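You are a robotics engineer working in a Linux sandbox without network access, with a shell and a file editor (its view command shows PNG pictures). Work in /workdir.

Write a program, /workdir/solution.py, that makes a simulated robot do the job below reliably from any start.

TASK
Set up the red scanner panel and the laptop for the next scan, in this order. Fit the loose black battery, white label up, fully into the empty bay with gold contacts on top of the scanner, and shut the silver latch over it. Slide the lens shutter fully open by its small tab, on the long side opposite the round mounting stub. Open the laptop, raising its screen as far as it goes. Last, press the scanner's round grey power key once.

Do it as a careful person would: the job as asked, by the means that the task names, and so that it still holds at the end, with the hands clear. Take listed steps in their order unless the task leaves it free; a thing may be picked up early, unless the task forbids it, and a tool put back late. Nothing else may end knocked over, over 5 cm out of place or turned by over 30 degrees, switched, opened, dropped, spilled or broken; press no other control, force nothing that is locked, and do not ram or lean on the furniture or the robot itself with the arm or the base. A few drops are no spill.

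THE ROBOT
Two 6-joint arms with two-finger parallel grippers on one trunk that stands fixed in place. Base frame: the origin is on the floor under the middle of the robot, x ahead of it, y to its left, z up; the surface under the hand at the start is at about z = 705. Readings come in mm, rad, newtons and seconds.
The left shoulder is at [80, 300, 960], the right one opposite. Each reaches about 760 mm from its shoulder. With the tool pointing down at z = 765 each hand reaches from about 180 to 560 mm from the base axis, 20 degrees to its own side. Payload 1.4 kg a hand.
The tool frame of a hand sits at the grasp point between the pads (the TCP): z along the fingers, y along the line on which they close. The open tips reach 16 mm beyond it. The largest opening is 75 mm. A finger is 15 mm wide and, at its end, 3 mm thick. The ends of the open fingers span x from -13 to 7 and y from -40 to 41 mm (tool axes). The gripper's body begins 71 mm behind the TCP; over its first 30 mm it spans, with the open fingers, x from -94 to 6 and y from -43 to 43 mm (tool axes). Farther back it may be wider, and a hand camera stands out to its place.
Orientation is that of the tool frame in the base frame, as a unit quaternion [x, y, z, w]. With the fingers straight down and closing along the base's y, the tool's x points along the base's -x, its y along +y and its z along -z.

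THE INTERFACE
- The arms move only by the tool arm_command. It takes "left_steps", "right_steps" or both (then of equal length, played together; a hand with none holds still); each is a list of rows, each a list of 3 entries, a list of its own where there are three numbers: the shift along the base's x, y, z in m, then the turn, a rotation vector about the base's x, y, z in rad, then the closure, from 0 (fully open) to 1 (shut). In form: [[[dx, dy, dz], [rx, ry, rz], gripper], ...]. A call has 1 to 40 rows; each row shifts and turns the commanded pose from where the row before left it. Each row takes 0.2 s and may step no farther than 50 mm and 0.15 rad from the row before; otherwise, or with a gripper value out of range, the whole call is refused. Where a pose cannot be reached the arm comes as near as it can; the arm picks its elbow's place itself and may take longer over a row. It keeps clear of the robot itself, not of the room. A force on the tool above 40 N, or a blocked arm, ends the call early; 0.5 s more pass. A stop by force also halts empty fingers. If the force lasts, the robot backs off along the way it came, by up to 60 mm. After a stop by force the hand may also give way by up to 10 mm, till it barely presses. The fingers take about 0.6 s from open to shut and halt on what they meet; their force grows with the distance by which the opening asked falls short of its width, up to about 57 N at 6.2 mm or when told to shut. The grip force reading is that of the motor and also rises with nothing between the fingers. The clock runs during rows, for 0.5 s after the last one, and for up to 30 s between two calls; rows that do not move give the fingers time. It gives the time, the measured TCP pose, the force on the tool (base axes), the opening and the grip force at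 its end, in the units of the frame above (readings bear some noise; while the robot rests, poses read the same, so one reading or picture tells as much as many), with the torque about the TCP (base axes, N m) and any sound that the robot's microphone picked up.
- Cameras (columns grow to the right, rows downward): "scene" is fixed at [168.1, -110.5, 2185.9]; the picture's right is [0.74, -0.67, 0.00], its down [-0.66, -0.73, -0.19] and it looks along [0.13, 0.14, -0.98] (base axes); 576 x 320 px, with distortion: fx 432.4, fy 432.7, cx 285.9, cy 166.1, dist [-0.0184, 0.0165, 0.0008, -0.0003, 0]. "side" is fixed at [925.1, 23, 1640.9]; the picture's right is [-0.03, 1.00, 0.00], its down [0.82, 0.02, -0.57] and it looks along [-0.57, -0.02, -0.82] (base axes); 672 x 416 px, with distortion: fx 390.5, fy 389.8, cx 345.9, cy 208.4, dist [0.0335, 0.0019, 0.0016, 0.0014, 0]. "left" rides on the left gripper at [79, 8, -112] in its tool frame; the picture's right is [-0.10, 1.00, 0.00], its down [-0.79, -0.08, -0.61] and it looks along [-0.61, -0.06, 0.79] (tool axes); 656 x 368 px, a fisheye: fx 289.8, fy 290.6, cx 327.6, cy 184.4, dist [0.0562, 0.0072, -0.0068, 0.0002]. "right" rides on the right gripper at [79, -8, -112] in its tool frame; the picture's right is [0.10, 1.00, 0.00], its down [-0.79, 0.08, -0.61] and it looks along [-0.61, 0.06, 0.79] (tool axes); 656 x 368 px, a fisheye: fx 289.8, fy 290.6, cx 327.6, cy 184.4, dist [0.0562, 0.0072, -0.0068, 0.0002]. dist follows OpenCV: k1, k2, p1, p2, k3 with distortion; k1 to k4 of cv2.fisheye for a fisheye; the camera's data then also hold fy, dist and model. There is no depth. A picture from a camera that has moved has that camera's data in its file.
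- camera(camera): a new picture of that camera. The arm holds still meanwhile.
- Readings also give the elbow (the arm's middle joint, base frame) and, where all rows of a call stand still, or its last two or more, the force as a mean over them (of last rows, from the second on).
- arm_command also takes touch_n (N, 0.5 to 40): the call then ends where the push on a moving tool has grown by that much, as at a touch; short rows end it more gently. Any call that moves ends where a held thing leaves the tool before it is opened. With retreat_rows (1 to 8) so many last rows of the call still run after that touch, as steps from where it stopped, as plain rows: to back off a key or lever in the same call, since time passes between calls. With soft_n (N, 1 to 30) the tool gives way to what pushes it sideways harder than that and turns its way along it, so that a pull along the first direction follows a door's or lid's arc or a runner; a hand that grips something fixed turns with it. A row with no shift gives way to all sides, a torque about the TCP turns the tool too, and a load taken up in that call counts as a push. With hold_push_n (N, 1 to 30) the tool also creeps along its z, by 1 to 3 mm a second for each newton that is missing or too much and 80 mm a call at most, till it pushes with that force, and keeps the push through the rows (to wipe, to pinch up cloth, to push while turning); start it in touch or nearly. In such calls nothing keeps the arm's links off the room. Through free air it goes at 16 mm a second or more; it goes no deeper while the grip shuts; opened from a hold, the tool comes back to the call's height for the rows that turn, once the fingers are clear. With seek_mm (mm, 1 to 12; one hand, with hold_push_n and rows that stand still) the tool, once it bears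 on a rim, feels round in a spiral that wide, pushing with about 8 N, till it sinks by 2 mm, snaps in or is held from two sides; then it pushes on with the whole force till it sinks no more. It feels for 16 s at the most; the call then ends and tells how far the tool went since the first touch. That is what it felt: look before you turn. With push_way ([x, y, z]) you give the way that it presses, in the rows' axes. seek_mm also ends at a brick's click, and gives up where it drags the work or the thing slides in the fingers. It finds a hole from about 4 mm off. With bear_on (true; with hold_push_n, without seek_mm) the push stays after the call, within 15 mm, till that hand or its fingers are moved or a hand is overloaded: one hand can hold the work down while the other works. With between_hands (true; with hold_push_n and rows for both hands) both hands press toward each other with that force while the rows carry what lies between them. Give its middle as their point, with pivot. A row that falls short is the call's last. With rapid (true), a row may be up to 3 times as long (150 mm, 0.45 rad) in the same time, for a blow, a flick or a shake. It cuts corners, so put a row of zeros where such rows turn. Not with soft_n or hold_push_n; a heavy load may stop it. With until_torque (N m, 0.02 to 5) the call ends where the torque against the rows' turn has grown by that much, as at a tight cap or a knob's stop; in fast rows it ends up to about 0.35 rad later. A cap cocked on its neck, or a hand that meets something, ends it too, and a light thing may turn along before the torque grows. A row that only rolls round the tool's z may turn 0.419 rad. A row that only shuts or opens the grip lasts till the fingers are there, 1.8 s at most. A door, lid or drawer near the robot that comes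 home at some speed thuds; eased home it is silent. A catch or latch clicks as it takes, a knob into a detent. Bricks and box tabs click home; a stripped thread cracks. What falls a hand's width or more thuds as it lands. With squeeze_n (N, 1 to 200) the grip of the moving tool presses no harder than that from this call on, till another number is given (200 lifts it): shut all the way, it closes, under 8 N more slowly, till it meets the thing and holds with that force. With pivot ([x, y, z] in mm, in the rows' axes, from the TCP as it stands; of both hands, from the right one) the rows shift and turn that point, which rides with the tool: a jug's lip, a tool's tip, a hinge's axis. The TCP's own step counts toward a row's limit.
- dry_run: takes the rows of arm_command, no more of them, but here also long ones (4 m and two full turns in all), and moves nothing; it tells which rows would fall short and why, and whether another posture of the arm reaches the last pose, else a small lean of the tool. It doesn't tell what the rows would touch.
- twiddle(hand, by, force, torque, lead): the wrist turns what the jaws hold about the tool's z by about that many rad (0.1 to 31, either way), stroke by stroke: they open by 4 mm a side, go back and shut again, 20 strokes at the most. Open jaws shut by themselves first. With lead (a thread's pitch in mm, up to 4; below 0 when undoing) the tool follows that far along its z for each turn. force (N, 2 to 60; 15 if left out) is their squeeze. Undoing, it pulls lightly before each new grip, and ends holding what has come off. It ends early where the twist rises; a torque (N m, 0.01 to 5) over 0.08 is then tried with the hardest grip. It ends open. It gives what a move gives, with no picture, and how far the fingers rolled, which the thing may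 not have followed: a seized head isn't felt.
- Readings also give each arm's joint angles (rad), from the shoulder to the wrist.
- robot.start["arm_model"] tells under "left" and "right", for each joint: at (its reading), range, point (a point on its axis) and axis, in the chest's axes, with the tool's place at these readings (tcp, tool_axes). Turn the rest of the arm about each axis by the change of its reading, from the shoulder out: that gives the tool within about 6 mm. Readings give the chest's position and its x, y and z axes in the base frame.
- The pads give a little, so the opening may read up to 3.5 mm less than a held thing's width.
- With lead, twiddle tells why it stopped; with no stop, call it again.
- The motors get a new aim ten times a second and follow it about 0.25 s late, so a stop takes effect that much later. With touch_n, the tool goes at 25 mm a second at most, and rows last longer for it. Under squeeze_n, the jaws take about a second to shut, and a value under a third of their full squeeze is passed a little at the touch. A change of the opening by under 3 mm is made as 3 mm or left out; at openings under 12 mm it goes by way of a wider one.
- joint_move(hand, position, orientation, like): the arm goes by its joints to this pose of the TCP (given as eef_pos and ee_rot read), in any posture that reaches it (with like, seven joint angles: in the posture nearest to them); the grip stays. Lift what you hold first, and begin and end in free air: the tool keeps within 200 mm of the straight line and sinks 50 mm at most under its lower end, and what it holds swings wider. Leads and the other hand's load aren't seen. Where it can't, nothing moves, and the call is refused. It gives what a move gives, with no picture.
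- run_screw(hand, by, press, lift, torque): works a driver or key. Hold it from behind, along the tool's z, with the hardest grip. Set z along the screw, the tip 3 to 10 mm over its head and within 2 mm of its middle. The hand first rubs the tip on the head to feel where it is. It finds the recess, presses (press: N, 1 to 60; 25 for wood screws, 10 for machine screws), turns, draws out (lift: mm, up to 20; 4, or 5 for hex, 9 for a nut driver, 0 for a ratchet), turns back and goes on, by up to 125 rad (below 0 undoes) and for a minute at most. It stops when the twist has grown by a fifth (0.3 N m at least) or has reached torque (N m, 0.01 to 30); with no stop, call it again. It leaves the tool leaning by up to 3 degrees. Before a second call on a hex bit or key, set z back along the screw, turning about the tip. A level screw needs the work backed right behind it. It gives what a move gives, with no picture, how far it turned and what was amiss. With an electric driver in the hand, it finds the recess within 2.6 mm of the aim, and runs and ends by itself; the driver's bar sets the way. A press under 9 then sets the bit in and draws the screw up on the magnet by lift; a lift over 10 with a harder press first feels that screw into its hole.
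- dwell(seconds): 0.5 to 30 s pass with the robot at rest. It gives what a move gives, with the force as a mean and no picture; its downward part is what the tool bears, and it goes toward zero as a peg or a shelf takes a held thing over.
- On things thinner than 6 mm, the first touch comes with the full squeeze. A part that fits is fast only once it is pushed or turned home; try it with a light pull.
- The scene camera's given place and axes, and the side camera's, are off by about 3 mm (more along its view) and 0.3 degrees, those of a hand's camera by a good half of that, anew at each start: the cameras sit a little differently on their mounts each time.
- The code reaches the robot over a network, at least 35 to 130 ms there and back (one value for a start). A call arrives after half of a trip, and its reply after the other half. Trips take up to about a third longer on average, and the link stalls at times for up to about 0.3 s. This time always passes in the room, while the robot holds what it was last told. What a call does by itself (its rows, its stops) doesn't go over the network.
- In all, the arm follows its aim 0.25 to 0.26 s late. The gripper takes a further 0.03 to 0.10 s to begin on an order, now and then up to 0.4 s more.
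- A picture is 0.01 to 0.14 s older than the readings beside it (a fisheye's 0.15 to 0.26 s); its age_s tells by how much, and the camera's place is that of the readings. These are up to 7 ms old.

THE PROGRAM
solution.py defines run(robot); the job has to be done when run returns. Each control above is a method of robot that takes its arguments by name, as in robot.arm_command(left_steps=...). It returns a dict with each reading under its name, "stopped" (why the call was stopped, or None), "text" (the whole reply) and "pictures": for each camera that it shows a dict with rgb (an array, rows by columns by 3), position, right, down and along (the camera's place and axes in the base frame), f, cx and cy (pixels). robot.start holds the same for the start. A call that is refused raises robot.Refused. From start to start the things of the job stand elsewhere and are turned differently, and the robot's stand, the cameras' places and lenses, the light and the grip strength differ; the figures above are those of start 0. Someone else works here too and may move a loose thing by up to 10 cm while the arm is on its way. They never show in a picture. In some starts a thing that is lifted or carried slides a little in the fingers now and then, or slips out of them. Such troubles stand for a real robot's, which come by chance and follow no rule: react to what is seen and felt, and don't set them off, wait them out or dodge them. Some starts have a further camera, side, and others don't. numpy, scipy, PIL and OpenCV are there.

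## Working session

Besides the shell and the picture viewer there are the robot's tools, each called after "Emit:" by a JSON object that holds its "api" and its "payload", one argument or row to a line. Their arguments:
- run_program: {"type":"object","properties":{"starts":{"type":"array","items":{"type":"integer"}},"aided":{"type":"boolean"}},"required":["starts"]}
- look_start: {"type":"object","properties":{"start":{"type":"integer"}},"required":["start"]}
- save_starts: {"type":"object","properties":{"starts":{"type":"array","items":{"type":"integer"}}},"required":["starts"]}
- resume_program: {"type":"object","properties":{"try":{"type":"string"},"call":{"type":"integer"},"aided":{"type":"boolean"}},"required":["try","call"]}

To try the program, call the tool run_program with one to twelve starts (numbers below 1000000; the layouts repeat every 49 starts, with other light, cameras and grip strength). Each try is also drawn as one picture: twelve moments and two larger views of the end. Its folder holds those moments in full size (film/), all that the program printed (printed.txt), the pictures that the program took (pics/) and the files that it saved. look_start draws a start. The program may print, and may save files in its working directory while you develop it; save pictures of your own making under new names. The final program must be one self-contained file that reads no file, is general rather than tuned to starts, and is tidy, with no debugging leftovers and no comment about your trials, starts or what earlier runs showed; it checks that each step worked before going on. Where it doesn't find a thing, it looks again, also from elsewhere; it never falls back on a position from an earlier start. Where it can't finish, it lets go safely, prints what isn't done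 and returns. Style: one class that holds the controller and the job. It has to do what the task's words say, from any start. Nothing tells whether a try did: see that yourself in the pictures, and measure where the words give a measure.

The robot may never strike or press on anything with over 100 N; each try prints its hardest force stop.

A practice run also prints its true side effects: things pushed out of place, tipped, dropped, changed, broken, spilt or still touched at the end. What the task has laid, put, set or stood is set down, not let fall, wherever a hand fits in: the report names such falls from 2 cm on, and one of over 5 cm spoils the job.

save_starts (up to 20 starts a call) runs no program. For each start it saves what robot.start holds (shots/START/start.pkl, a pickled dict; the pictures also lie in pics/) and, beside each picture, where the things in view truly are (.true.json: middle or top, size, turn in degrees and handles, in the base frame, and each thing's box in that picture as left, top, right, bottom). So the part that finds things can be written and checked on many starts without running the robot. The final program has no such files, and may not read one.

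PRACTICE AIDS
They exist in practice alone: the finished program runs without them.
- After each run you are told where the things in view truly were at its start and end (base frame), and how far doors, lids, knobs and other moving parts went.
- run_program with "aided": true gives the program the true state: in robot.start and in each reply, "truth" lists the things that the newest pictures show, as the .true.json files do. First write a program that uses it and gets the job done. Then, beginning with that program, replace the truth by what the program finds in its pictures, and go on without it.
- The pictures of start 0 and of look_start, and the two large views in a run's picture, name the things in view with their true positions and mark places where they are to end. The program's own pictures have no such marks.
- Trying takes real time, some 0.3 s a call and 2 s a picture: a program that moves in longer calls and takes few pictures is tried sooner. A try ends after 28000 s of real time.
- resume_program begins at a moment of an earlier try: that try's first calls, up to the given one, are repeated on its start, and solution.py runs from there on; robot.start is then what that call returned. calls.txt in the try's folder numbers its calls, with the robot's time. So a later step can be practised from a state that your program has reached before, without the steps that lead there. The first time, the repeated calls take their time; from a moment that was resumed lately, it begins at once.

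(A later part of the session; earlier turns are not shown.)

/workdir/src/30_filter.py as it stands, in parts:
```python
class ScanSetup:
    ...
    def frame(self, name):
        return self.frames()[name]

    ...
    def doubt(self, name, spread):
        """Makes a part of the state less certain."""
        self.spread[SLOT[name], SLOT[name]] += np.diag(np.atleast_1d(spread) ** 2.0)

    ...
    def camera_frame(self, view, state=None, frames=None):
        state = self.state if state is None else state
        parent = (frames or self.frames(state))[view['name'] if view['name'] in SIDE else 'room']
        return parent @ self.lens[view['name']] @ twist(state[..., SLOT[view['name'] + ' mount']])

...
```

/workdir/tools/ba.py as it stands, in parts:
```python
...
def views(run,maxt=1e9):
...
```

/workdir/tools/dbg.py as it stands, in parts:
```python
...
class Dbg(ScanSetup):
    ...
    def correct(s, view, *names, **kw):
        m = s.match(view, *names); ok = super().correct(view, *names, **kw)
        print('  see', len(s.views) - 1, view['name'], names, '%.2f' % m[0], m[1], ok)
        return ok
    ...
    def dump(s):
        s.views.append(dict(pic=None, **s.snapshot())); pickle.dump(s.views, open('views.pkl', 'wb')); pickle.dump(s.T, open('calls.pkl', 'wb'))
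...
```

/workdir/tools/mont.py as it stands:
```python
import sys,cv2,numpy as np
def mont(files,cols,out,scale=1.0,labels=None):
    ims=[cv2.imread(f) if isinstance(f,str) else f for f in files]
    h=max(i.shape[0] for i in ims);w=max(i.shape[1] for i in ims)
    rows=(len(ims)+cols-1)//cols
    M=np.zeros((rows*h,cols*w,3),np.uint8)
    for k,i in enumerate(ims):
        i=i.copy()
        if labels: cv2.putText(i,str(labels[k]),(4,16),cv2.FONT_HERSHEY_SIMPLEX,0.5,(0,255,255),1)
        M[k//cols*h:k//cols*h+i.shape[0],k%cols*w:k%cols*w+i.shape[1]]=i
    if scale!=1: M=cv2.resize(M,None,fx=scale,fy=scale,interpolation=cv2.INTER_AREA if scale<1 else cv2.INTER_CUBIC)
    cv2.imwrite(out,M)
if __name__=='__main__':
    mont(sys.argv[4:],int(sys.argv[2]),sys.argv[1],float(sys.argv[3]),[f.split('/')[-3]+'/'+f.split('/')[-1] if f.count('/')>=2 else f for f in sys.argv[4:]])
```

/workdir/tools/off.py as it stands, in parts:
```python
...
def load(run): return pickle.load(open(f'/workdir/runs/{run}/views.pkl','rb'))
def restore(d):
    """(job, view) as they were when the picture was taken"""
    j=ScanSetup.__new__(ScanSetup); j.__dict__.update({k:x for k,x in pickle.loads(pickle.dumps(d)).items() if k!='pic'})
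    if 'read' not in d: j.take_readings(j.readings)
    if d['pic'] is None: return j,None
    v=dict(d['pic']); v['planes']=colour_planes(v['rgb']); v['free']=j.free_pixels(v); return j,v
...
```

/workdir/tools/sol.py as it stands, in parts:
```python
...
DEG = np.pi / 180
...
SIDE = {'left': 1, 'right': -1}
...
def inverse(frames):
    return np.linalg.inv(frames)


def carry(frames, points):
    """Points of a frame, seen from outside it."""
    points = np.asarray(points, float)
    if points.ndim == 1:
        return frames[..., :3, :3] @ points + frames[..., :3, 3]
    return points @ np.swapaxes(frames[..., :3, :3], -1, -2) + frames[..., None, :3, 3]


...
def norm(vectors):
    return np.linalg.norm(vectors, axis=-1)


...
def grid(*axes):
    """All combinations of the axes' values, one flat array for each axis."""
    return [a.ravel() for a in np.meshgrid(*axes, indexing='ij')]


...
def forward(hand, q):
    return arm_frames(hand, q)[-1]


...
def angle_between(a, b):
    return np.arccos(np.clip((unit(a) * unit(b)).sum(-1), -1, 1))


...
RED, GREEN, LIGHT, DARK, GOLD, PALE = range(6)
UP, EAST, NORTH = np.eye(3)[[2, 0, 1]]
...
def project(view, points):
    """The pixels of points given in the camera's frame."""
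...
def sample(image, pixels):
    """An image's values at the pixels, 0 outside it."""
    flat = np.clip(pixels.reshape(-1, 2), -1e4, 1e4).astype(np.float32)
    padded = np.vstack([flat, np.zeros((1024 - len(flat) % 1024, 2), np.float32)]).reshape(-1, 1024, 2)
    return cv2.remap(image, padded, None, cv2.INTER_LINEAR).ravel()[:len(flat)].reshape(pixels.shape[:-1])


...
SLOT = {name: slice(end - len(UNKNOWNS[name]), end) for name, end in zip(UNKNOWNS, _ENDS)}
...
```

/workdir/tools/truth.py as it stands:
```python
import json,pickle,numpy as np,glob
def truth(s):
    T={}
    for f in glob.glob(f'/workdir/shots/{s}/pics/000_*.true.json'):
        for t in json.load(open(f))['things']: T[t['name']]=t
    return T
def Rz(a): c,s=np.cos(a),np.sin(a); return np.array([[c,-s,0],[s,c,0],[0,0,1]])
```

View /workdir/v/a.png

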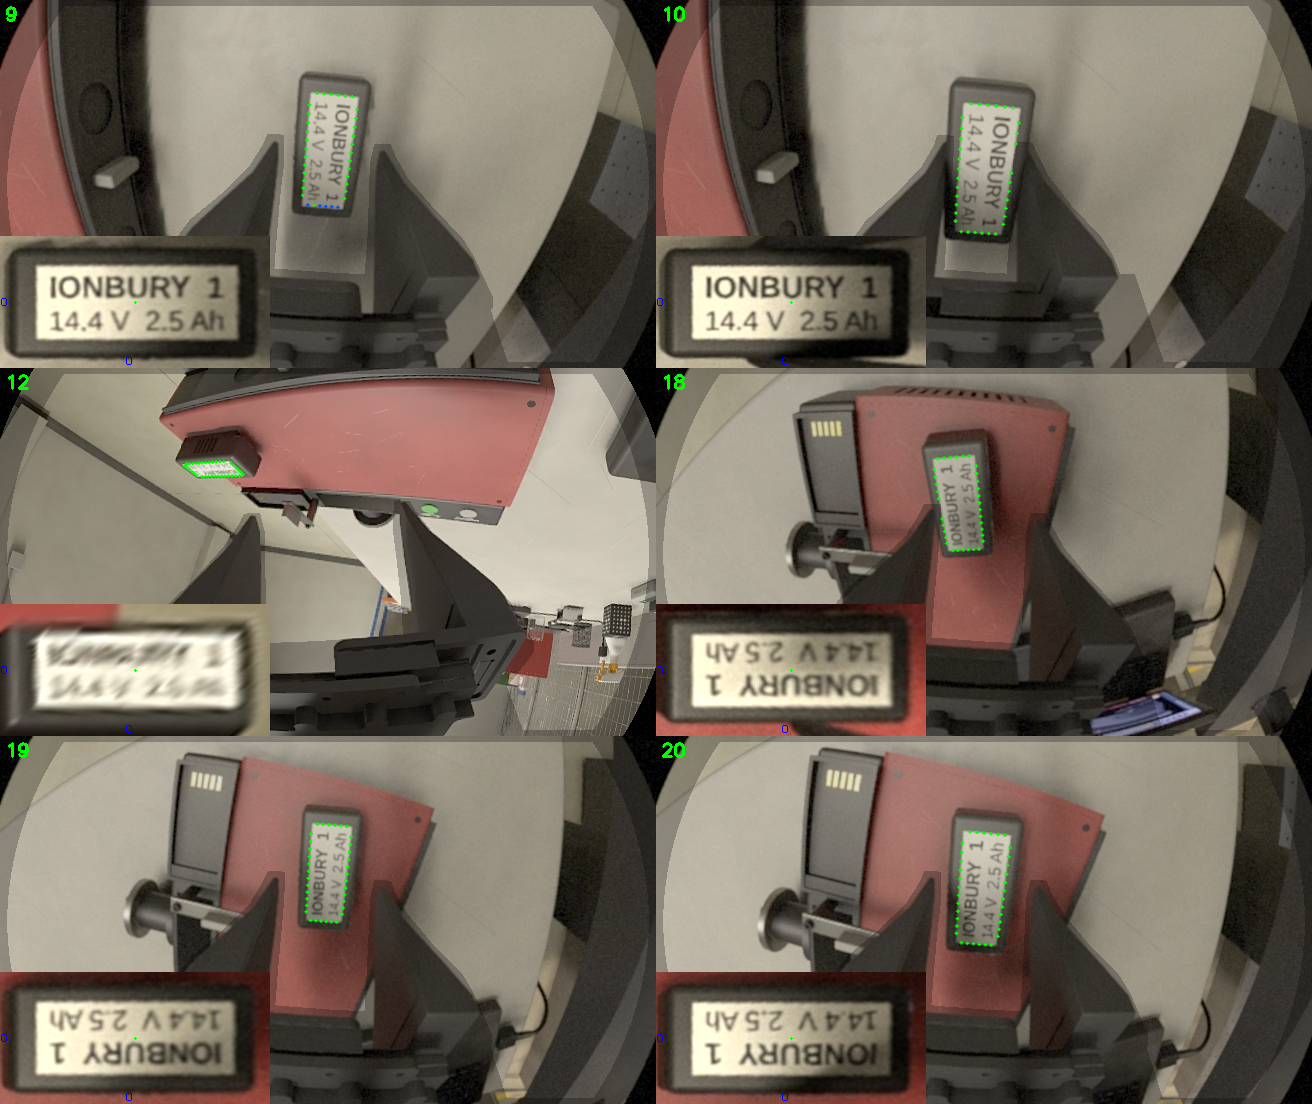

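```bash
cd /workdir
cat > /tmp/a.py <<'E'
from off import *
import glob,os
for f in sorted(glob.glob('/workdir/runs/*/calls.pkl')):
    T=pickle.load(open(f,'rb')); run=f.split('/')[-2]
    txt=open(os.path.dirname(f)+'/printed.txt').read() if os.path.exists(os.path.dirname(f)+'/printed.txt') else ''
    if 'slipped' not in txt: continue
    g=None;n=0
    for a,b in zip(T,T[1:]):
        if a[0]!=b[0]: continue
        if a[6]>45 and 33<b[6]<42: g=b; n+=1
        if g and 33<a[6]<42 and b[6]<25:
            P=forward(b[0],b[3]); G=forward(g[0],g[3]); A=forward(a[0],a[3])
            print(run,'grip#',n,'after %.1fs'%(b[1]-g[1]),'call %.1fs'%(b[1]-a[1]),'grip at',G[:3,3].round(),'call from',A[:3,3].round(),'to',P[:3,3].round(),'tilt %.0f'%(angle_between((P@inverse(G))[:3,2],UP)/DEG))
E
tools/py < /tmp/a.py; ls runs/040_start232; grep -h -i "slid\|slip\|left the\|leaves" runs/*/printed.txt | sort | uniq -c | sort -rn | head -5 | cut -c1-300
```

```text
021_start47 grip# 2 after 2.0s call 2.0s grip at [ 442. -167.  736.] call from [ 442. -167.  736.] to [ 444. -165.  771.] tilt 1
026_start10 grip# 1 after 10.5s call 9.1s grip at [298. 222. 731.] call from [293. 210. 755.] to [402.  -3. 825.] tilt 4
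026_start18 grip# 1 after 4.0s call 2.6s grip at [ 452. -129.  729.] call from [ 447. -119.  747.] to [ 470. -109.  817.] tilt 6
027_start66 grip# 2 after 4.8s call 3.4s grip at [ 497. -163.  803.] call from [ 491. -163.  828.] to [ 602. -202.  851.] tilt 1
028_start127 grip# 1 after 2.1s call 2.1s grip at [ 452. -150.  735.] call from [ 452. -150.  735.] to [ 450. -152.  769.] tilt 1
040_start213 grip# 4 after 3.8s call 2.3s grip at [ 410. -141.  804.] call from [ 409. -139.  837.] to [ 443. -153.  881.] tilt 1
040_start232 grip# 1 after 6.6s call 5.2s grip at [ 351. -147.  734.] call from [ 351. -145.  762.] to [ 451. -156.  860.] tilt 29
calls.pkl
calls.txt
film
film.png
pics
printed.txt
solution.py
views.pkl
      7 Mishap: the battery slipped out of the fingers
      5 [('scanner power key', {'centre': [371.0, 237.0, 775.0], 'moves': 'slides', 'axis': [0.0, 0.0, -1.0], 'now': -0.0, 'shut_open': [0.0, 2.0]}), ('laptop power key', {'centre': [755.0, 495.0, 738.0], 'moves': 'slides', 'axis': [0.0, 0.0, -1.0], 'now': -0.0, 'shut_open': [0.0, 2.0]})]
      2 [('scanner power key', {'centre': [371.0, 237.0, 775.0], 'moves': 'slides', 'axis': [0.0, 0.0, -1.0], 'now': -0.0, 'shut_open': [0.0, 2.0]})]
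      2 [('scanner power key', {'centre': [371.0, 237.0, 774.0], 'moves': 'slides', 'axis': [0.0, 0.0, -1.0], 'now': 1.5, 'shut_open': [0.0, 2.0]})]
      1 slid in bay [ 8.3 -5.2  7.2 -0.1 -1.4  0.4]
```

```bash
cd /workdir; cat > /tmp/a.py <<'E'
from off import *
import glob,os
D=[]
for f in sorted(glob.glob('/workdir/runs/0[2-4]*/views.pkl')):
    run=f.split('/')[-2]
    if '029'<=run[:3]<='038': continue
    V=load(run); n=0
    for k,d in enumerate(V[:45]):
        if d['pic'] is None or d['pic']['name'] not in SIDE or 'battery' not in d['anchor'] or d['state'][SLOT['latch']][0]>0.5: continue
        if run=='040_start213' and k>17: continue
        try: j,v=restore(d)
        except Exception as e: break
        j.doubt('battery',[2,2,0,0,0,0.03])
        if not j.correct(v,'battery',share=0.8,least=20): continue
        P=np.column_stack(grid(np.arange(-11.5,11.6,1),np.arange(-32,32.1,1),[30]))
        C=inverse(j.camera_frame(v))@j.frame('battery'); px=project(v,carry(C,P))
        D.append((run,k,norm(C[:3,3]),angle_between(inverse(C)[:3,3],UP)/DEG,sample(v['planes'][LIGHT],px).reshape(24,65),sample(v['free'],px).reshape(24,65)))
pickle.dump(D,open('/tmp/labels.pkl','wb')); print(len(D))
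E
time tools/py < /tmp/a.py
```

```text
659
real	0m38.600s
user	1m11.751s
sys	0m1.248s
```

```bash
cd /workdir; cat > /tmp/a.py <<'E'
from off import *
D=pickle.load(open('/tmp/labels.pkl','rb'))
def ink(L):
    return 1-L/np.maximum(cv2.morphologyEx(L,cv2.MORPH_CLOSE,np.ones((9,9),np.uint8)),1e-3)
I=np.array([ink(d[4]) for d in D]); dist=np.array([d[2] for d in D]); ang=np.array([d[3] for d in D])
M=I[dist<160].mean(0)
cv2.imwrite('/workdir/v/a.png',cv2.resize(np.uint8(255-255*np.clip(np.vstack([M,0.25+M-M[::-1,::-1]])*2,0,1)),None,fx=14,fy=14,interpolation=0))
np.set_printoptions(linewidth=250,suppress=True)
print((M.mean(1)*100).round()); print((M[4:11].mean(0)*100).round()); print((M[14:21].mean(0)*100).round())
old=np.array([d[4][14:22,4:-4].mean()-d[4][2:10,4:-4].mean() for d in D])
new=I[:,2:11,4:-4].mean((1,2))-I[:,13:22,4:-4].mean((1,2))
T=M-M[::-1,::-1]; cor=(I*T)[:,2:-2,3:-3].sum((1,2))/(T*T)[2:-2,3:-3].sum()*2
for lo,hi in ((0,160),(160,200),(200,270),(270,500)):
    m=(dist>lo)&(dist<=hi); print(lo,hi,m.sum(),'old',(old[m]<0).sum(),np.percentile(old[m],(0,2,50)).round(3),'new',(new[m]<0).sum(),np.percentile(new[m],(0,2,50)).round(3),'cor',(cor[m]<0).sum(),np.percentile(cor[m],(0,2,50)).round(2))
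for k in np.argsort(new)[:8]: print(D[k][:2],dist[k].round(),ang[k].round(),new[k].round(3),cor[k].round(2),D[k][5].mean().round(2))
E
tools/py < /tmp/a.py
```

```text
[ 6.  2.  2. 19. 28. 24. 27. 25. 23. 28. 11.  1.  2.  1.  3. 12. 13. 13. 14. 17. 16.  9.  2.  8.]
[13.  7.  6. 10. 29. 32. 23. 33. 32. 23. 20. 23. 32. 28. 24. 35. 34. 28. 29. 35. 38. 30. 37. 42. 34. 32. 36. 38. 27. 27. 35. 28. 20. 22. 31. 31. 26. 36. 36. 27. 27. 35. 32. 20. 17. 26. 35. 32. 19.  9.  4.  2.  2.  2.  2.  6. 15. 28. 37. 26. 12.  5.
  3.  3.  7.]
[10.  5.  3.  3.  7. 16. 21. 10.  9. 13. 16. 20. 21. 10.  6.  5.  7. 13. 17. 23. 18.  7.  3.  3.  8. 14. 16. 16. 16. 12.  6.  3.  3.  3.  4.  9. 17. 20. 20. 15.  9.  8. 10. 19. 23. 23. 21. 15.  7.  7. 12. 20. 23. 23. 21. 18. 22. 24. 17. 17. 15.  6.
  3.  4. 10.]
0 160 103 old 27 [-0.034 -0.026  0.045] new 0 [0.033 0.047 0.114] cor 0 [0.5  0.6  1.02]
160 200 297 old 16 [-0.059 -0.027  0.081] new 0 [0.036 0.056 0.107] cor 0 [0.35 0.51 1.07]
200 270 217 old 17 [-0.15  -0.141  0.115] new 9 [-0.11  -0.103  0.103] cor 9 [-1.04 -0.93  0.94]
270 500 42 old 0 [0.006 0.01  0.126] new 0 [0.005 0.02  0.093] cor 0 [0.04 0.17 0.77]
('022_start1', 4) 246.0 2.0 -0.11 -1.02 1.0
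('026_start10', 6) 249.0 2.0 -0.109 -1.04 1.0
('022_start10', 4) 248.0 1.0 -0.109 -1.04 1.0
('027_start108', 6) 243.0 2.0 -0.104 -0.91 1.0
('022_start2', 4) 249.0 2.0 -0.104 -0.96 1.0
('022_start22', 4) 240.0 2.0 -0.102 -0.94 1.0
('022_start38', 4) 247.0 1.0 -0.1 -0.91 1.0
('026_start5', 6) 243.0 1.0 -0.094 -0.77 1.0
```

View /workdir/v/a.png

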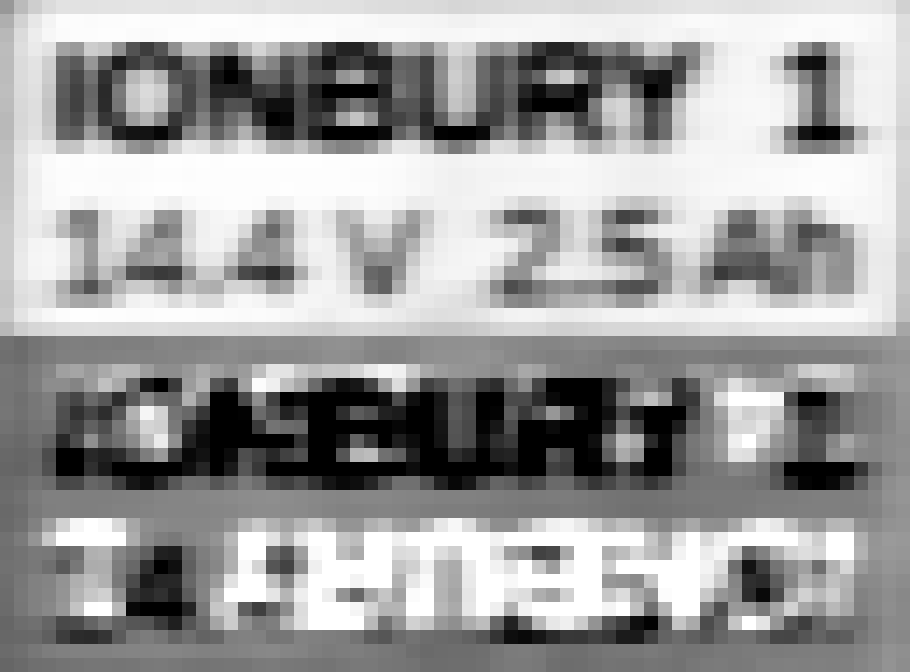

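```bash
cd /workdir; wc -l src/*.py; cat src/10_geometry.py src/20_vision.py
```

```text
  334 src/10_geometry.py
  187 src/20_vision.py
  295 src/30_filter.py
  234 src/40_motion.py
  107 src/50_find.py
  234 src/60_battery.py
  128 src/70_controls.py
   85 src/75_laptop.py
  152 src/80_drag.py
   50 src/90_job.py
 1806 total
"""Sets up the scanner panel and the laptop: battery, latch, shutter, lid, power key.

Lengths are in mm, angles in rad, poses are 4 x 4 frames in the robot's base frame. One
Kalman filter holds the places of the things and the errors of the arms and cameras; each
picture corrects it by a fit of the things' edges. Moves are chosen from many candidates
by reach and clearance, and each step is checked in a picture before the next begins.
"""
from contextlib import contextmanager

import cv2
import numpy as np
from scipy.interpolate import interp1d
from scipy.sparse.csgraph import dijkstra
from scipy.spatial.transform import Rotation

DEG = np.pi / 180
TABLE = 705.0
SIDE = {'left': 1, 'right': -1}
OTHER = {'left': 'right', 'right': 'left'}


# ------------------------------------------------------------------------------ frames

def shift(x=0.0, y=0.0, z=0.0):
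    """Frames moved by x, y and z, which may be arrays."""
    frames = np.zeros(np.broadcast(x, y, z).shape + (4, 4)) + np.eye(4)
    frames[..., 0, 3], frames[..., 1, 3], frames[..., 2, 3] = x, y, z
    return frames


def at(points):
    """Frames moved to the points."""
    return shift(*np.moveaxis(np.asarray(points, float), -1, 0))


def turn(axis, angle):
    """Frames turned about the axis 'x', 'y' or 'z'."""
    a, b = {'x': (1, 2), 'y': (2, 0), 'z': (0, 1)}[axis]
    frames = np.zeros(np.shape(angle) + (4, 4)) + np.eye(4)
    frames[..., a, a] = frames[..., b, b] = np.cos(angle)
    frames[..., b, a] = np.sin(angle)
    frames[..., a, b] = -np.sin(angle)
    return frames


def twist(six):
    """Frames from a shift and three angles."""
    six = np.asarray(six, float)
    return at(six[..., :3]) @ turn('z', six[..., 5]) @ turn('y', six[..., 4]) @ turn('x', six[..., 3])


def inverse(frames):
    return np.linalg.inv(frames)


def carry(frames, points):
    """Points of a frame, seen from outside it."""
    points = np.asarray(points, float)
    if points.ndim == 1:
        return frames[..., :3, :3] @ points + frames[..., :3, 3]
    return points @ np.swapaxes(frames[..., :3, :3], -1, -2) + frames[..., None, :3, 3]


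def rotation_between(start, end):
    """The rotation vector, in base axes, that turns one frame into another."""
    return Rotation.from_matrix(end[:3, :3] @ start[:3, :3].T).as_rotvec()


def heading(frame):
    return np.arctan2(frame[..., 1, 0], frame[..., 0, 0])


def wrap(angle):
    return (angle + np.pi) % (2 * np.pi) - np.pi


def norm(vectors):
    return np.linalg.norm(vectors, axis=-1)


def unit(vectors):
    return vectors / (norm(vectors)[..., None] + 1e-12)


def box_distance(points, low, high):
    beyond = np.maximum(np.maximum(low - points, points - high), 0)
    return np.sqrt(np.einsum('...i,...i', beyond, beyond))


def box_rim(low, high):
    """Points round the upper rim of a box."""
    share = np.linspace(0, 1, int(max(np.subtract(high, low)) / 25) + 3)
    x, y = np.concatenate([grid(share, (0, 1)), grid((0, 1), share)], 1)
    return low + np.column_stack([x, y, np.full(len(x), 0.95)]) * np.subtract(high, low)


def grid(*axes):
    """All combinations of the axes' values, one flat array for each axis."""
    return [a.ravel() for a in np.meshgrid(*axes, indexing='ij')]


# --------------------------------------------------------------------------------- arm

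LOWER = np.array([-2.583, -1.536, 0.035, -1.536, 0.035, -2.059])
UPPER = np.array([3.019, 2.059, 3.054, 1.536, 3.107, 2.059])
UPPER_ARM, FOREARM, WRIST, ELBOW_BEND = 264.0, 252.2, 73.8, 0.2403
PARK = np.array([-0.75, -0.55, 2.0, 0.92, np.pi / 2, 0.0])
SLACK = np.array([0.2, 0.7, 0.28, 0.3, 0.3, 0.27]) * DEG    # how far friction holds a joint behind its aim
STIFFNESS = np.array([80, 80, 80, 10, 10, 10]) * 1000.0       # N mm per rad
MOST_GIVE = 110.0    # how far the aim may run ahead of a tool that pushes
JOINT_LEVER = np.array([450, 450, 350, 200, 200, 100])
TOOL = shift(44.0, 0.0, 166.3)
DOWN = turn('y', np.pi)
TIP = shift(0.0, 0.0, 16.0)
OPEN = 75.0
CAMERA = shift(79, 0, -112) @ turn('y', -0.657) @ turn('z', np.pi / 2)
# A finger's outline: height along the tool, its back edge and its thickness.
FINGER = np.array([[16, -5, 3], [6, -13, 3.5], [-12, -28, 6.5], [-31, -47, 13.5],
                   [-46, -67, 21], [-55, -93, 23], [-72, -93, 24]])


def arm_frames(hand, q):
    """The frames of shoulder, elbow, wrist, hand and tool at the joint angles q."""
    s, q = SIDE[hand], np.moveaxis(np.asarray(q, float), -1, 0)
    shoulder = shift(60, 300 * s, 960) @ turn('z', -s * q[0]) @ shift(20) @ turn('y', q[1])
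    elbow = shoulder @ shift(z=UPPER_ARM) @ turn('y', q[2] - ELBOW_BEND)
    wrist = elbow @ shift(z=FOREARM) @ turn('y', q[3] + ELBOW_BEND)
    palm = wrist @ shift(z=WRIST) @ turn('x', -s * (q[4] - np.pi / 2)) @ turn('z', -s * q[5])
    return shoulder, elbow, wrist, palm, palm @ TOOL


def forward(hand, q):
    return arm_frames(hand, q)[-1]


def backward(hand, poses):
    """The joint angles for tool poses; NaN where the arm is too short."""
    s = SIDE[hand]
    palm = shift(-60, -300 * s, -960) @ poses @ inverse(TOOL)
    swing = np.arctan2(palm[..., 1, 3], palm[..., 0, 3])
    palm = turn('z', -swing) @ palm
    pitch = np.arctan2(palm[..., 0, 2], palm[..., 2, 2]) % (2 * np.pi)
    yaw = np.arcsin(np.clip(-palm[..., 1, 2], -1, 1))
    rest = turn('x', -yaw) @ turn('y', -pitch) @ palm
    roll = np.arctan2(rest[..., 1, 0], rest[..., 0, 0])
    out = palm[..., 0, 3] - 20 - WRIST * np.sin(pitch)
    up = palm[..., 2, 3] - WRIST * np.cos(pitch)
    cosine = (out ** 2 + up ** 2 - UPPER_ARM ** 2 - FOREARM ** 2) / (2 * UPPER_ARM * FOREARM)
    bend = np.arccos(np.where(np.abs(cosine) < 1.05, np.clip(cosine, -1, 1), np.nan))
    lift = np.arctan2(out, up) - np.arctan2(FOREARM * np.sin(bend), UPPER_ARM + FOREARM * np.cos(bend))
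    return np.stack([-s * swing, lift, bend + ELBOW_BEND, pitch - lift - bend - ELBOW_BEND,
                     np.pi / 2 - s * yaw, -s * roll], -1)


def tip_slopes(hand, q):
    """How far the fingertips move for each joint's turn, in mm per rad."""
    tips = carry(forward(hand, q[..., None, :] + 1e-4 * np.eye(7, 6)), TIP[:3, 3])
    return (tips[..., :6, :] - tips[..., 6:, :]) / 1e-4


def softness(hand, q, ways):
    """How far the fingertips give under a force in the ways, in mm per N."""
    return (tip_slopes(hand, q) @ ways[..., None])[..., 0] ** 2 @ (1 / STIFFNESS)


def spaced(hand, corners, pace):
    """Joint angles along the corners, so far apart that the tool steps by pace mm at most."""
    corners = np.vstack([corners[0], np.clip(corners[1:], LOWER + 0.01, UPPER - 0.01)])
    corners[:, 2] = np.maximum(corners[:, 2], ELBOW_BEND + 0.06)
    fine = np.vstack([np.linspace(a, b, 12, endpoint=False) for a, b in zip(corners, corners[1:])] + [corners[-1]])
    poses = forward(hand, fine)
    angles = Rotation.from_matrix(poses[1:, :3, :3] @ poses[:-1, :3, :3].transpose(0, 2, 1)).magnitude()
    effort = np.maximum(norm(np.diff(poses[:, :3, 3], axis=0)) / pace, angles / min(0.12, pace / 150))
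    effort = np.concatenate([[0], np.cumsum(effort + 1e-9)])
    return interp1d(effort, fine, axis=0)(np.linspace(0, effort[-1], int(np.ceil(effort[-1])) + 1))


def finger_balls(width):
    """Balls (x, y, z, radius) in the tool frame that fill both fingers, those of the tips first."""
    balls = []
    for z in (14.5, 9, 2, -6, -14, -24, -36, -50, -62):
        back, thick = (np.interp(-z, -FINGER[:, 0], FINGER[:, k]) for k in (1, 2))
        r = thick / 2
        for x in np.linspace(6.5 - r, back + r, 3 if z > 0 else 5):
            balls += [[x, side * (width / 2 + r), z, r] for side in (1, -1)]
    return np.array(balls)


TIP_BALLS = finger_balls(0)[:18]
# The gripper's body, its motor and, last, the camera on its stalk.
HAND_BALLS = np.array([[x, y, -86, 15] for x in (-79, -56, -32, -9) for y in (-28, 0, 28)]
                      + [[-44, 0, -122, 36], [-44, 0, -166, 38], [20, 0, -132, 12], [50, 0, -128, 12],
                         [86, 0, -120, 22]], float)


# Balls (x, y, z, radius) in the upper arm, the cranked forearm and the wrist, whose motor stands out.
LINK_BALLS = [np.array(balls, float) for balls in (
    [[0, 0, 90, 38], [0, 0, 150, 38], [0, 0, 210, 42], [0, 0, 264, 50]],
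    [[-60, 0, 20, 38], [-44, 0, 80, 36], [-30, 0, 135, 36], [-15, 0, 195, 36], [0, 0, 252, 40]],
    [[0, 0, 37, 34], [-52, 0, 68, 37], [-78, 0, 68, 38]])]
LINK_RADII = np.vstack(LINK_BALLS)[:, 3]


def link_centres(frames):
    return np.concatenate([carry(frame, balls[:, :3]) for frame, balls in zip(frames, LINK_BALLS)], -2)


def leaning(leans, spin_step=15):
    """Tool orientations that lean from straight down by the given degrees."""
    rows = [(lean, way, spin) for lean in leans for way in range(0, 360, 20 if lean else 360)
            for spin in range(0, 360, spin_step)]
    lean, way, spin = np.array(rows).T * DEG
    return turn('z', way) @ turn('y', -lean) @ turn('z', spin) @ DOWN


def angle_between(a, b):
    return np.arccos(np.clip((unit(a) * unit(b)).sum(-1), -1, 1))


def tip_lead(turns, ways):
    """How far the shut fingers reach beyond the middle of their tips, by orientation and way."""
    return (carry(turns, TIP_BALLS[:, :3] - TIP[:3, 3]) @ np.transpose(ways) + TIP_BALLS[:, 3:]).max(-2)


def touching(points, ways, turns):
    """Poses of the shut hand, by orientation and point, whose tips bear on each point in its way."""
    return at(points - tip_lead(turns, ways)[..., None] * ways) @ turns[:, None] @ inverse(TIP)


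def pinching(frame, pitches, depth):
    """Tool poses that close along the frame's y from above, with the tips depth below its origin."""
    flip, pitch = grid((0, np.pi), np.array(pitches) * DEG)
    height = 16 * np.cos(pitch) + np.where(pitch > 0, 6.5, -5) * np.sin(pitch) - depth
    return frame @ shift(z=height) @ turn('z', flip) @ turn('y', -pitch) @ DOWN


# ------------------------------------------------------------------------------ things

# Each part is a box (part, frame that it rides on, low corner, high corner).
PARTS = [
    ('table', 'room', (-2000, -2000, 0), (2000, 2000, TABLE)),
    ('trunk', 'room', (-78, -430, 800), (163, 430, 862)),
    ('trunk', 'room', (-70, -30, 862), (-10, 30, 1400)),
    ('trunk', 'room', (20, 260, 862), (110, 340, 990)),
    ('trunk', 'room', (20, -340, 862), (110, -260, 990)),
    ('scanner', 'scanner', (-22, -160, 0), (123, 160, 71)),
    ('strip', 'scanner', (-68, -157, 0), (-22, 157, 69)),
    ('rim', 'scanner', (-68, 58, 60), (-22, 150, 75.5)),
    ('stub', 'scanner', (-121, -28, 7), (-68, 28, 63)),
    ('post', 'scanner', (-49, 48, 69), (-40, 57, 106)),
    ('bar', 'latch', (-6, -5.5, 99.5), (54, 5.5, 103.5)),
    ('fin', 'latch', (24, -3, 103), (54, 3, 117)),
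    ('tab', 'shutter', (123, 7, 22), (140, 15, 52)),
    ('battery', 'battery', (-19, -42, 0), (19, 42, 30)),
    ('base', 'laptop', (-204, -284, 0), (204, 6, 35)),
    ('plug', 'laptop', (-275, -220, 0), (-204, -185, 35)),
    ('lid', 'lid', (-204, -270, -3.5), (204, -7, 8.5)),
]
BAY = shift(-44.6, 104.3, 69.0)
LATCH_PIVOT = shift(-44.6, 52.6)
POWER_KEY = np.array([-39.6, -122.0, 71.0])
DISPLAY = np.column_stack(grid(np.linspace(-54, -32, 6), np.linspace(-42, 32, 12), [71]))
LATCH_SHUT = 90 * DEG
SHUTTER_TRAVEL = 34.0
HINGE = shift(z=40.0)
RED_TOP = 71.0
LID_STOP = 130 * DEG
LOOKOUTS = np.array([[x, y, TABLE + 30] for x in (300, 540) for y in (0, 280, -280)])
RIDERS = {'scanner': ('scanner', 'latch', 'shutter'), 'laptop': ('laptop', 'lid'), 'battery': ('battery',)}
MIDDLE = {'scanner': shift(0, 0), 'laptop': shift(-30, -138)}
# The middle of a thing's friction on the table, how widely that friction is spread, and its force.
FOOTING = {'scanner': (shift(25, 0), 122, 15), 'laptop': (shift(0, -130), 180, 21)}


def battery_grasps():
    """Tool poses in the battery's frame, with the fingertips clear of the bay's rim, and how awkward each is."""
    poses = np.concatenate([pinching(shift(0, along, 30) @ turn('z', np.pi / 2), range(-30, 41, 10), 18)
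                            for along in (-20, -10, 0, 10, 20)])
    pitch = np.arcsin(-poses[:, 2, 0])
    return poses, 8 * np.abs(pitch + 10 * DEG) + 25 * np.maximum(pitch - 25 * DEG, 0) + 0.25 * np.abs(poses[:, 1, 3])


GRASPS, GRASP_COST = battery_grasps()
GAPE = 52.0    # the opening round the battery


def is_up(battery):
    """Whether a pose of the battery is on top of the scanner rather than on the table."""
    return battery[..., 2, 3] > TABLE + 40


def hover_height(battery):
    """How far above its grasp the fingers are clear of the battery and of a scanner beside it."""
    return 50 if is_up(battery) else 75


def dipped(side, inward, height, tilted):
    """The battery's pose over the bay, by the lower corner on one side that goes in first."""
    corner = np.array([19 * side, -31, 0])
    tilt = turn('x', 4 * DEG * tilted) @ turn('y', 7 * DEG * side * tilted)
    return BAY @ at(corner + [-side * inward, inward, height]) @ tilt @ at(-corner)


def lid_moment(angle):
    """What it takes to raise the lid against its friction and its weight, in N mm."""
    return np.maximum(1400 + 1250 * np.cos(angle), 900)


def lid_ways(angles):
    """The ways to push the lid: square to it, but flatter while it is low, as the arms are soft upward."""
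    return turn('x', -np.maximum(angles, 0.7 * angles + 27 * DEG))[:, :3, 2]


def slid(name, point, direction, steps):
    """A thing's poses, seen from the first, as the point is slid 10 mm at a time, and the force that this takes."""
    centre, radius, friction = FOOTING[name]
    way = turn('z', direction)[:3, 0]
    lever = np.cross(point - centre[:3, 3], way)[2] / radius
    advance = 10 / (1 + lever ** 2)
    half = turn('z', advance * lever / radius / 2)
    step = centre @ half @ at(advance * way) @ half @ inverse(centre)
    return np.array([np.linalg.matrix_power(step, k) for k in range(steps + 1)]), friction / np.hypot(1, lever)


def overhang(start, ends):
    """How much farther out to the side the scanner comes, where the table may end."""
    corners = np.column_stack(grid((-68, 123), (-160, 160), [0]))
    return np.maximum(np.abs(carry(ends, corners)[..., 1]).max(-1) - np.abs(carry(start, corners)[:, 1]).max(), 0)


def displacement(name, start, ends):
    """How far a thing is out of place, as a share of 50 mm or of 30 degrees."""
    change = inverse(start @ MIDDLE[name]) @ ends @ MIDDLE[name]
    return ((norm(change[..., :2, 3]) / 50) ** 4 + (heading(change) / (30 * DEG)) ** 4) ** 0.25


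# ------------------------------------------------------------------------ how they look

RED, GREEN, LIGHT, DARK, GOLD, PALE = range(6)
UP, EAST, NORTH = np.eye(3)[[2, 0, 1]]
EDGE = np.dtype([('point', float, 3), ('along', float, 3), ('out', float, 3), ('face', float, 3),
                 ('colour', int), ('from', int), ('frame', 'U8')])


def line(frame, start, end, out, colour, count, face=UP, seen_from=0):
    """Points on an edge of a coloured face; seen_from limits them to a view from outside (1) or inside (-1)."""
    start, end = np.array(start, float), np.array(end, float)
    return [(start + (k + 0.5) / count * (end - start), unit(end - start), out, face, colour, seen_from, frame)
            for k in range(count)]


def ring(frame, centre, radius, colour, count):
    """Points on the rim of a coloured disc."""
    outs = turn('z', np.arange(count) * 2 * np.pi / count)[:, :3, 0]
    return [(centre + radius * out, np.cross(UP, out), out, UP, colour, 0, frame) for out in outs]


def patch(frame, xs, ys, z, colour, counts, face=UP):
    """Points on the rim of a coloured rectangle."""
    points = []
    for k, sign in enumerate((-1, 1)):
        inset = 0.06 * (xs[1] - xs[0]), 0.06 * (ys[1] - ys[0])
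        points += line(frame, (xs[0] + inset[0], ys[k], z), (xs[1] - inset[0], ys[k], z),
                       sign * NORTH, colour, counts[0], face)
        points += line(frame, (xs[k], ys[0] + inset[1], z), (xs[k], ys[1] - inset[1], z),
                       sign * EAST, colour, counts[1], face)
    return points


def outline(frame, low, high, colour, spacing):
    """Points on all edges of a box, each to be seen only where it bounds the box's silhouette."""
    points, corners, axes = [], np.array([low, high], float), np.eye(3)
    for face, out, a, b in zip(*grid(range(3), range(3), (0, 1), (0, 1))):
        if face != out:
            along = 3 - face - out
            ends = corners.copy()
            ends[:, face], ends[:, out] = corners[a, face], corners[b, out]
            ends[:, along] += 0.05 * (high[along] - low[along]) * np.array([1, -1])
            points += line(frame, *ends, (2 * b - 1) * axes[out], colour,
                           int((high[along] - low[along]) / spacing), (2 * a - 1) * axes[face], -1)
    return points


def scanner_edges():
    points = line('scanner', (-22.1, -150, 69.8), (-22.1, 45, 69.8), -EAST, RED, 20)
    points += line('scanner', (-21.8, 66, 75.8), (-21.8, 147, 75.8), -EAST, RED, 12, seen_from=1)
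    points += line('scanner', (-21.8, 66, 70.0), (-21.8, 147, 70.0), -EAST, RED, 12, seen_from=-1)
    points += line('scanner', (117.5, -150, 71.2), (117.5, 150, 71.2), EAST, RED, 28, seen_from=-1)
    points += line('scanner', (-68, -150, 69), (-68, -35, 69), -EAST, DARK, 8, seen_from=-1)
    points += line('scanner', (-68, 66, 75.5), (-68, 147, 75.5), -EAST, DARK, 8, seen_from=-1)
    for side in (-1, 1):
        points += line('scanner', (-12, 160 * side, 71.2), (110, 160 * side, 71.2), side * NORTH, RED, 14,
                       seen_from=-1)
        for x in (-11.4, 108.5):
            points += ring('scanner', np.array([x, 147.7 * side, 71.5]), 2.3, PALE, 4)
    points += ring('scanner', POWER_KEY, 8.9, LIGHT, 10) + ring('scanner', POWER_KEY + 40 * NORTH, 8.9, GREEN, 10)
    for k in range(-2, 3):
        x = -45.6 + 5.2 * k
        for side in (-1, 1):
            y = 137.5 + 5.2 * side
            points += line('scanner', (x - 1, y, 70.3), (x + 1, y, 70.3), side * NORTH, GOLD, 1)
    for side in (-1, 1):
        x = -45.6 + 11.8 * side
        points += line('scanner', (x, 133, 70.3), (x, 142, 70.3), side * EAST, GOLD, 3)
    return points


EDGES = {name: np.array(points, EDGE) for name, points in {
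    'scanner': scanner_edges(),
    'battery': patch('battery', (-12.3, 12.3), (-33, 33), 30, LIGHT, (6, 12)),
    'laptop': [edge for edge in outline('laptop', (-204, -284, 2), (204, 6, 34), DARK, 14) if edge[0][1] < -30],
    'screen': patch('lid', (-192, 192), (-250, -33), -3.5, LIGHT, (20, 12), -UP),
    'latch': patch('latch', (-6, 54), (-5.5, 5.5), 103, LIGHT, (24, 0)),
    'shutter': patch('shutter', (124, 140), (7.5, 14.5), 52, LIGHT, (10, 0)),
}.items()}


def spots(xs, ys, z, value, frame=np.eye(4)):
    """Marks (x, y, z, value) that tell where a thing has much (1) or little (0) of a colour."""
    points = carry(frame, np.column_stack(grid(xs, ys, [z])))
    return np.column_stack([points, np.full(len(points), value)])


def laptop_marks(angle):
    lid, across = HINGE @ turn('x', -angle * (angle < 60 * DEG)), np.linspace(-188, 188, 8)
    marks = np.vstack([spots(across, np.linspace(-255, -20, 6), 8, 0, lid), spots(across, [-268], 35, 0),
                       spots([-226, 226], np.linspace(-255, -20, 6), 8, 1, lid),
                       spots(across, [28], 35, 1), spots(across, [-318, -345], 20, 1),
                       spots([-226, 226], [-275, -300], 35, 1)])
    marks[:, 2] = np.round(marks[:, 2] / 25) * 25
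    return {LIGHT: marks}


SCANNER_MARKS = {
    RED: np.vstack([spots([-12, 28, 68, 107], np.linspace(-150, 150, 8), 70, 1),
                    spots([-34, 132], np.linspace(-150, 150, 8), 70, 0),
                    spots([-12, 28, 68, 107], [-178, 178], 70, 0)]),
    LIGHT: np.vstack([spots([-32, -58], [-145, -105, -65, 75, 95, 115], 70, 0),
                      spots([-100, 160], [-145, -105, -65, 75, 110, 145], 70, 1)])}
BATTERY_MARKS = {
    LIGHT: np.vstack([spots([-8, 0, 8], np.linspace(-28, 28, 7), 30, 1),
                      spots([-16.5, 16.5], np.linspace(-30, 30, 7), 30, 0),
                      spots([-14, -7, 0, 7, 14], [-38.5, 38.5], 30, 0)])}


def project(view, points):
    """The pixels of points given in the camera's frame."""
    x, y, z = np.moveaxis(points, -1, 0)
    k = view['dist']
    if view['model'] == 'fisheye':
        radius = np.hypot(x, y) + 1e-9
        angle = np.arctan2(radius, z)
        square = np.minimum(angle ** 2, 2.5)
        scale = angle * (1 + square * (k[0] + square * (k[1] + square * (k[2] + square * k[3])))) / radius
        u, v = x * scale, y * scale
    else:
        a, b = x / np.maximum(z, 1), y / np.maximum(z, 1)
        square = np.minimum(a * a + b * b, 2)
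        scale = 1 + square * (k[0] + square * (k[1] + square * k[4]))
        u = a * scale + 2 * k[2] * a * b + k[3] * (square + 2 * a * a)
        v = b * scale + k[2] * (square + 2 * b * b) + 2 * k[3] * a * b
    return np.stack([view['f'] * u + view['cx'], view['fy'] * v + view['cy']], -1)


def sample(image, pixels):
    """An image's values at the pixels, 0 outside it."""
    flat = np.clip(pixels.reshape(-1, 2), -1e4, 1e4).astype(np.float32)
    padded = np.vstack([flat, np.zeros((1024 - len(flat) % 1024, 2), np.float32)]).reshape(-1, 1024, 2)
    return cv2.remap(image, padded, None, cv2.INTER_LINEAR).ravel()[:len(flat)].reshape(pixels.shape[:-1])


def colour_planes(rgb):
    """The planes RED to PALE of a picture, freed of its exposure and colour cast."""
    image = cv2.GaussianBlur(rgb.astype(np.float32), (0, 0), 0.7)
    light = image.mean(2)
    bright = image[light >= np.percentile(light, 60)]
    cast = np.median(bright / bright.mean(1, keepdims=True), 0)
    red, green, blue = np.moveaxis(image / np.clip(cast, 0.8, 1.2) / np.percentile(light, 90), -1, 0)
    light = (red + green + blue) / 3
    return [np.float32(plane) for plane in (red - green, green - red, light, -light, red - blue, green - red)]


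def find_edges(view, colours, pixels, normals, reach):
    """How far along its normal the best fall of each colour lies, and its contrast (0 if there is none)."""
    steps = np.arange(-np.ceil(reach.max()) - 1.5, np.ceil(reach.max()) + 1.6, 0.5)
    middle = pixels[:, None] + normals[:, None] * steps[:, None]
    lanes = middle[:, :, None] + (normals[:, ::-1] * [1, -1])[:, None, None] * np.array([-1, 0, 1])[:, None]
    profile = np.zeros(middle.shape[:2], np.float32)
    for colour in set(colours):
        profile[colours == colour] = sample(view['planes'][colour], lanes[colours == colour]).mean(2)
    light, free = sample(view['planes'][LIGHT], middle), sample(view['free'], middle) > 0.5
    fall, steps = profile[:, :-4] - profile[:, 4:], steps[2:-2]
    contrast = fall / (light[:, :-4] + light[:, 4:] + 0.2)
    peak = (fall[:, 1:-1] >= fall[:, :-2]) & (fall[:, 1:-1] > fall[:, 2:]) & free[:, 3:-3]
    nearness = 1 - 0.6 * (steps[1:-1] / reach[:, None]) ** 2
    worth = peak * np.sqrt(np.maximum(fall * contrast, 0))[:, 1:-1] * (fall[:, 1:-1] > 0) * nearness * (nearness > 0.39)
    rows, best = np.arange(len(pixels)), worth.argmax(1) + 1
    before, top, after = (fall[rows, best + k] for k in (-1, 0, 1))
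    offset = steps[best] + 0.25 * (before - after) / np.minimum(before - 2 * top + after, -1e-6)
    found = worth.max(1) > 0
    return offset * found, contrast[rows, best] * found


def box_crossed(origin, points, low, high):
    """Whether the straight way from origin to each point goes right through the box."""
    way = points - origin
    way = np.where(np.abs(way) < 1e-9, 1e-9, way)
    a, b = (np.add(low, 1.5) - origin) / way, (np.subtract(high, 1.5) - origin) / way
    enter, leave = np.minimum(a, b).max(-1), np.maximum(a, b).min(-1)
    return (enter < leave) & (enter > 0) & (leave < 1)


# What the filter holds, and how uncertain each value is at first.
UNKNOWNS = {'scanner': [0] * 6, 'laptop': [0] * 6, 'battery': [0] * 6, 'latch': [0], 'shutter': [0], 'lid': [0],
            'scene mount': [3, 3, 5] + [0.005] * 3, 'side mount': [3, 3, 5] + [0.005] * 3}
NUDGED = [1.5, 1.5, 1, 0.012, 0.012, 0.01]    # how far a push may have shifted or tipped the scanner
PLAY = np.array([0.003, 0.003, 0.004, 0.008, 0.008, 0.008])
for _hand in SIDE:
    UNKNOWNS.update({_hand: [0.035] * 6, _hand + ' play': list(PLAY), _hand + ' mount': [1.5] * 3 + [0.003] * 3})
_ENDS = np.cumsum([len(spread) for spread in UNKNOWNS.values()])
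SLOT = {name: slice(end - len(UNKNOWNS[name]), end) for name, end in zip(UNKNOWNS, _ENDS)}
```

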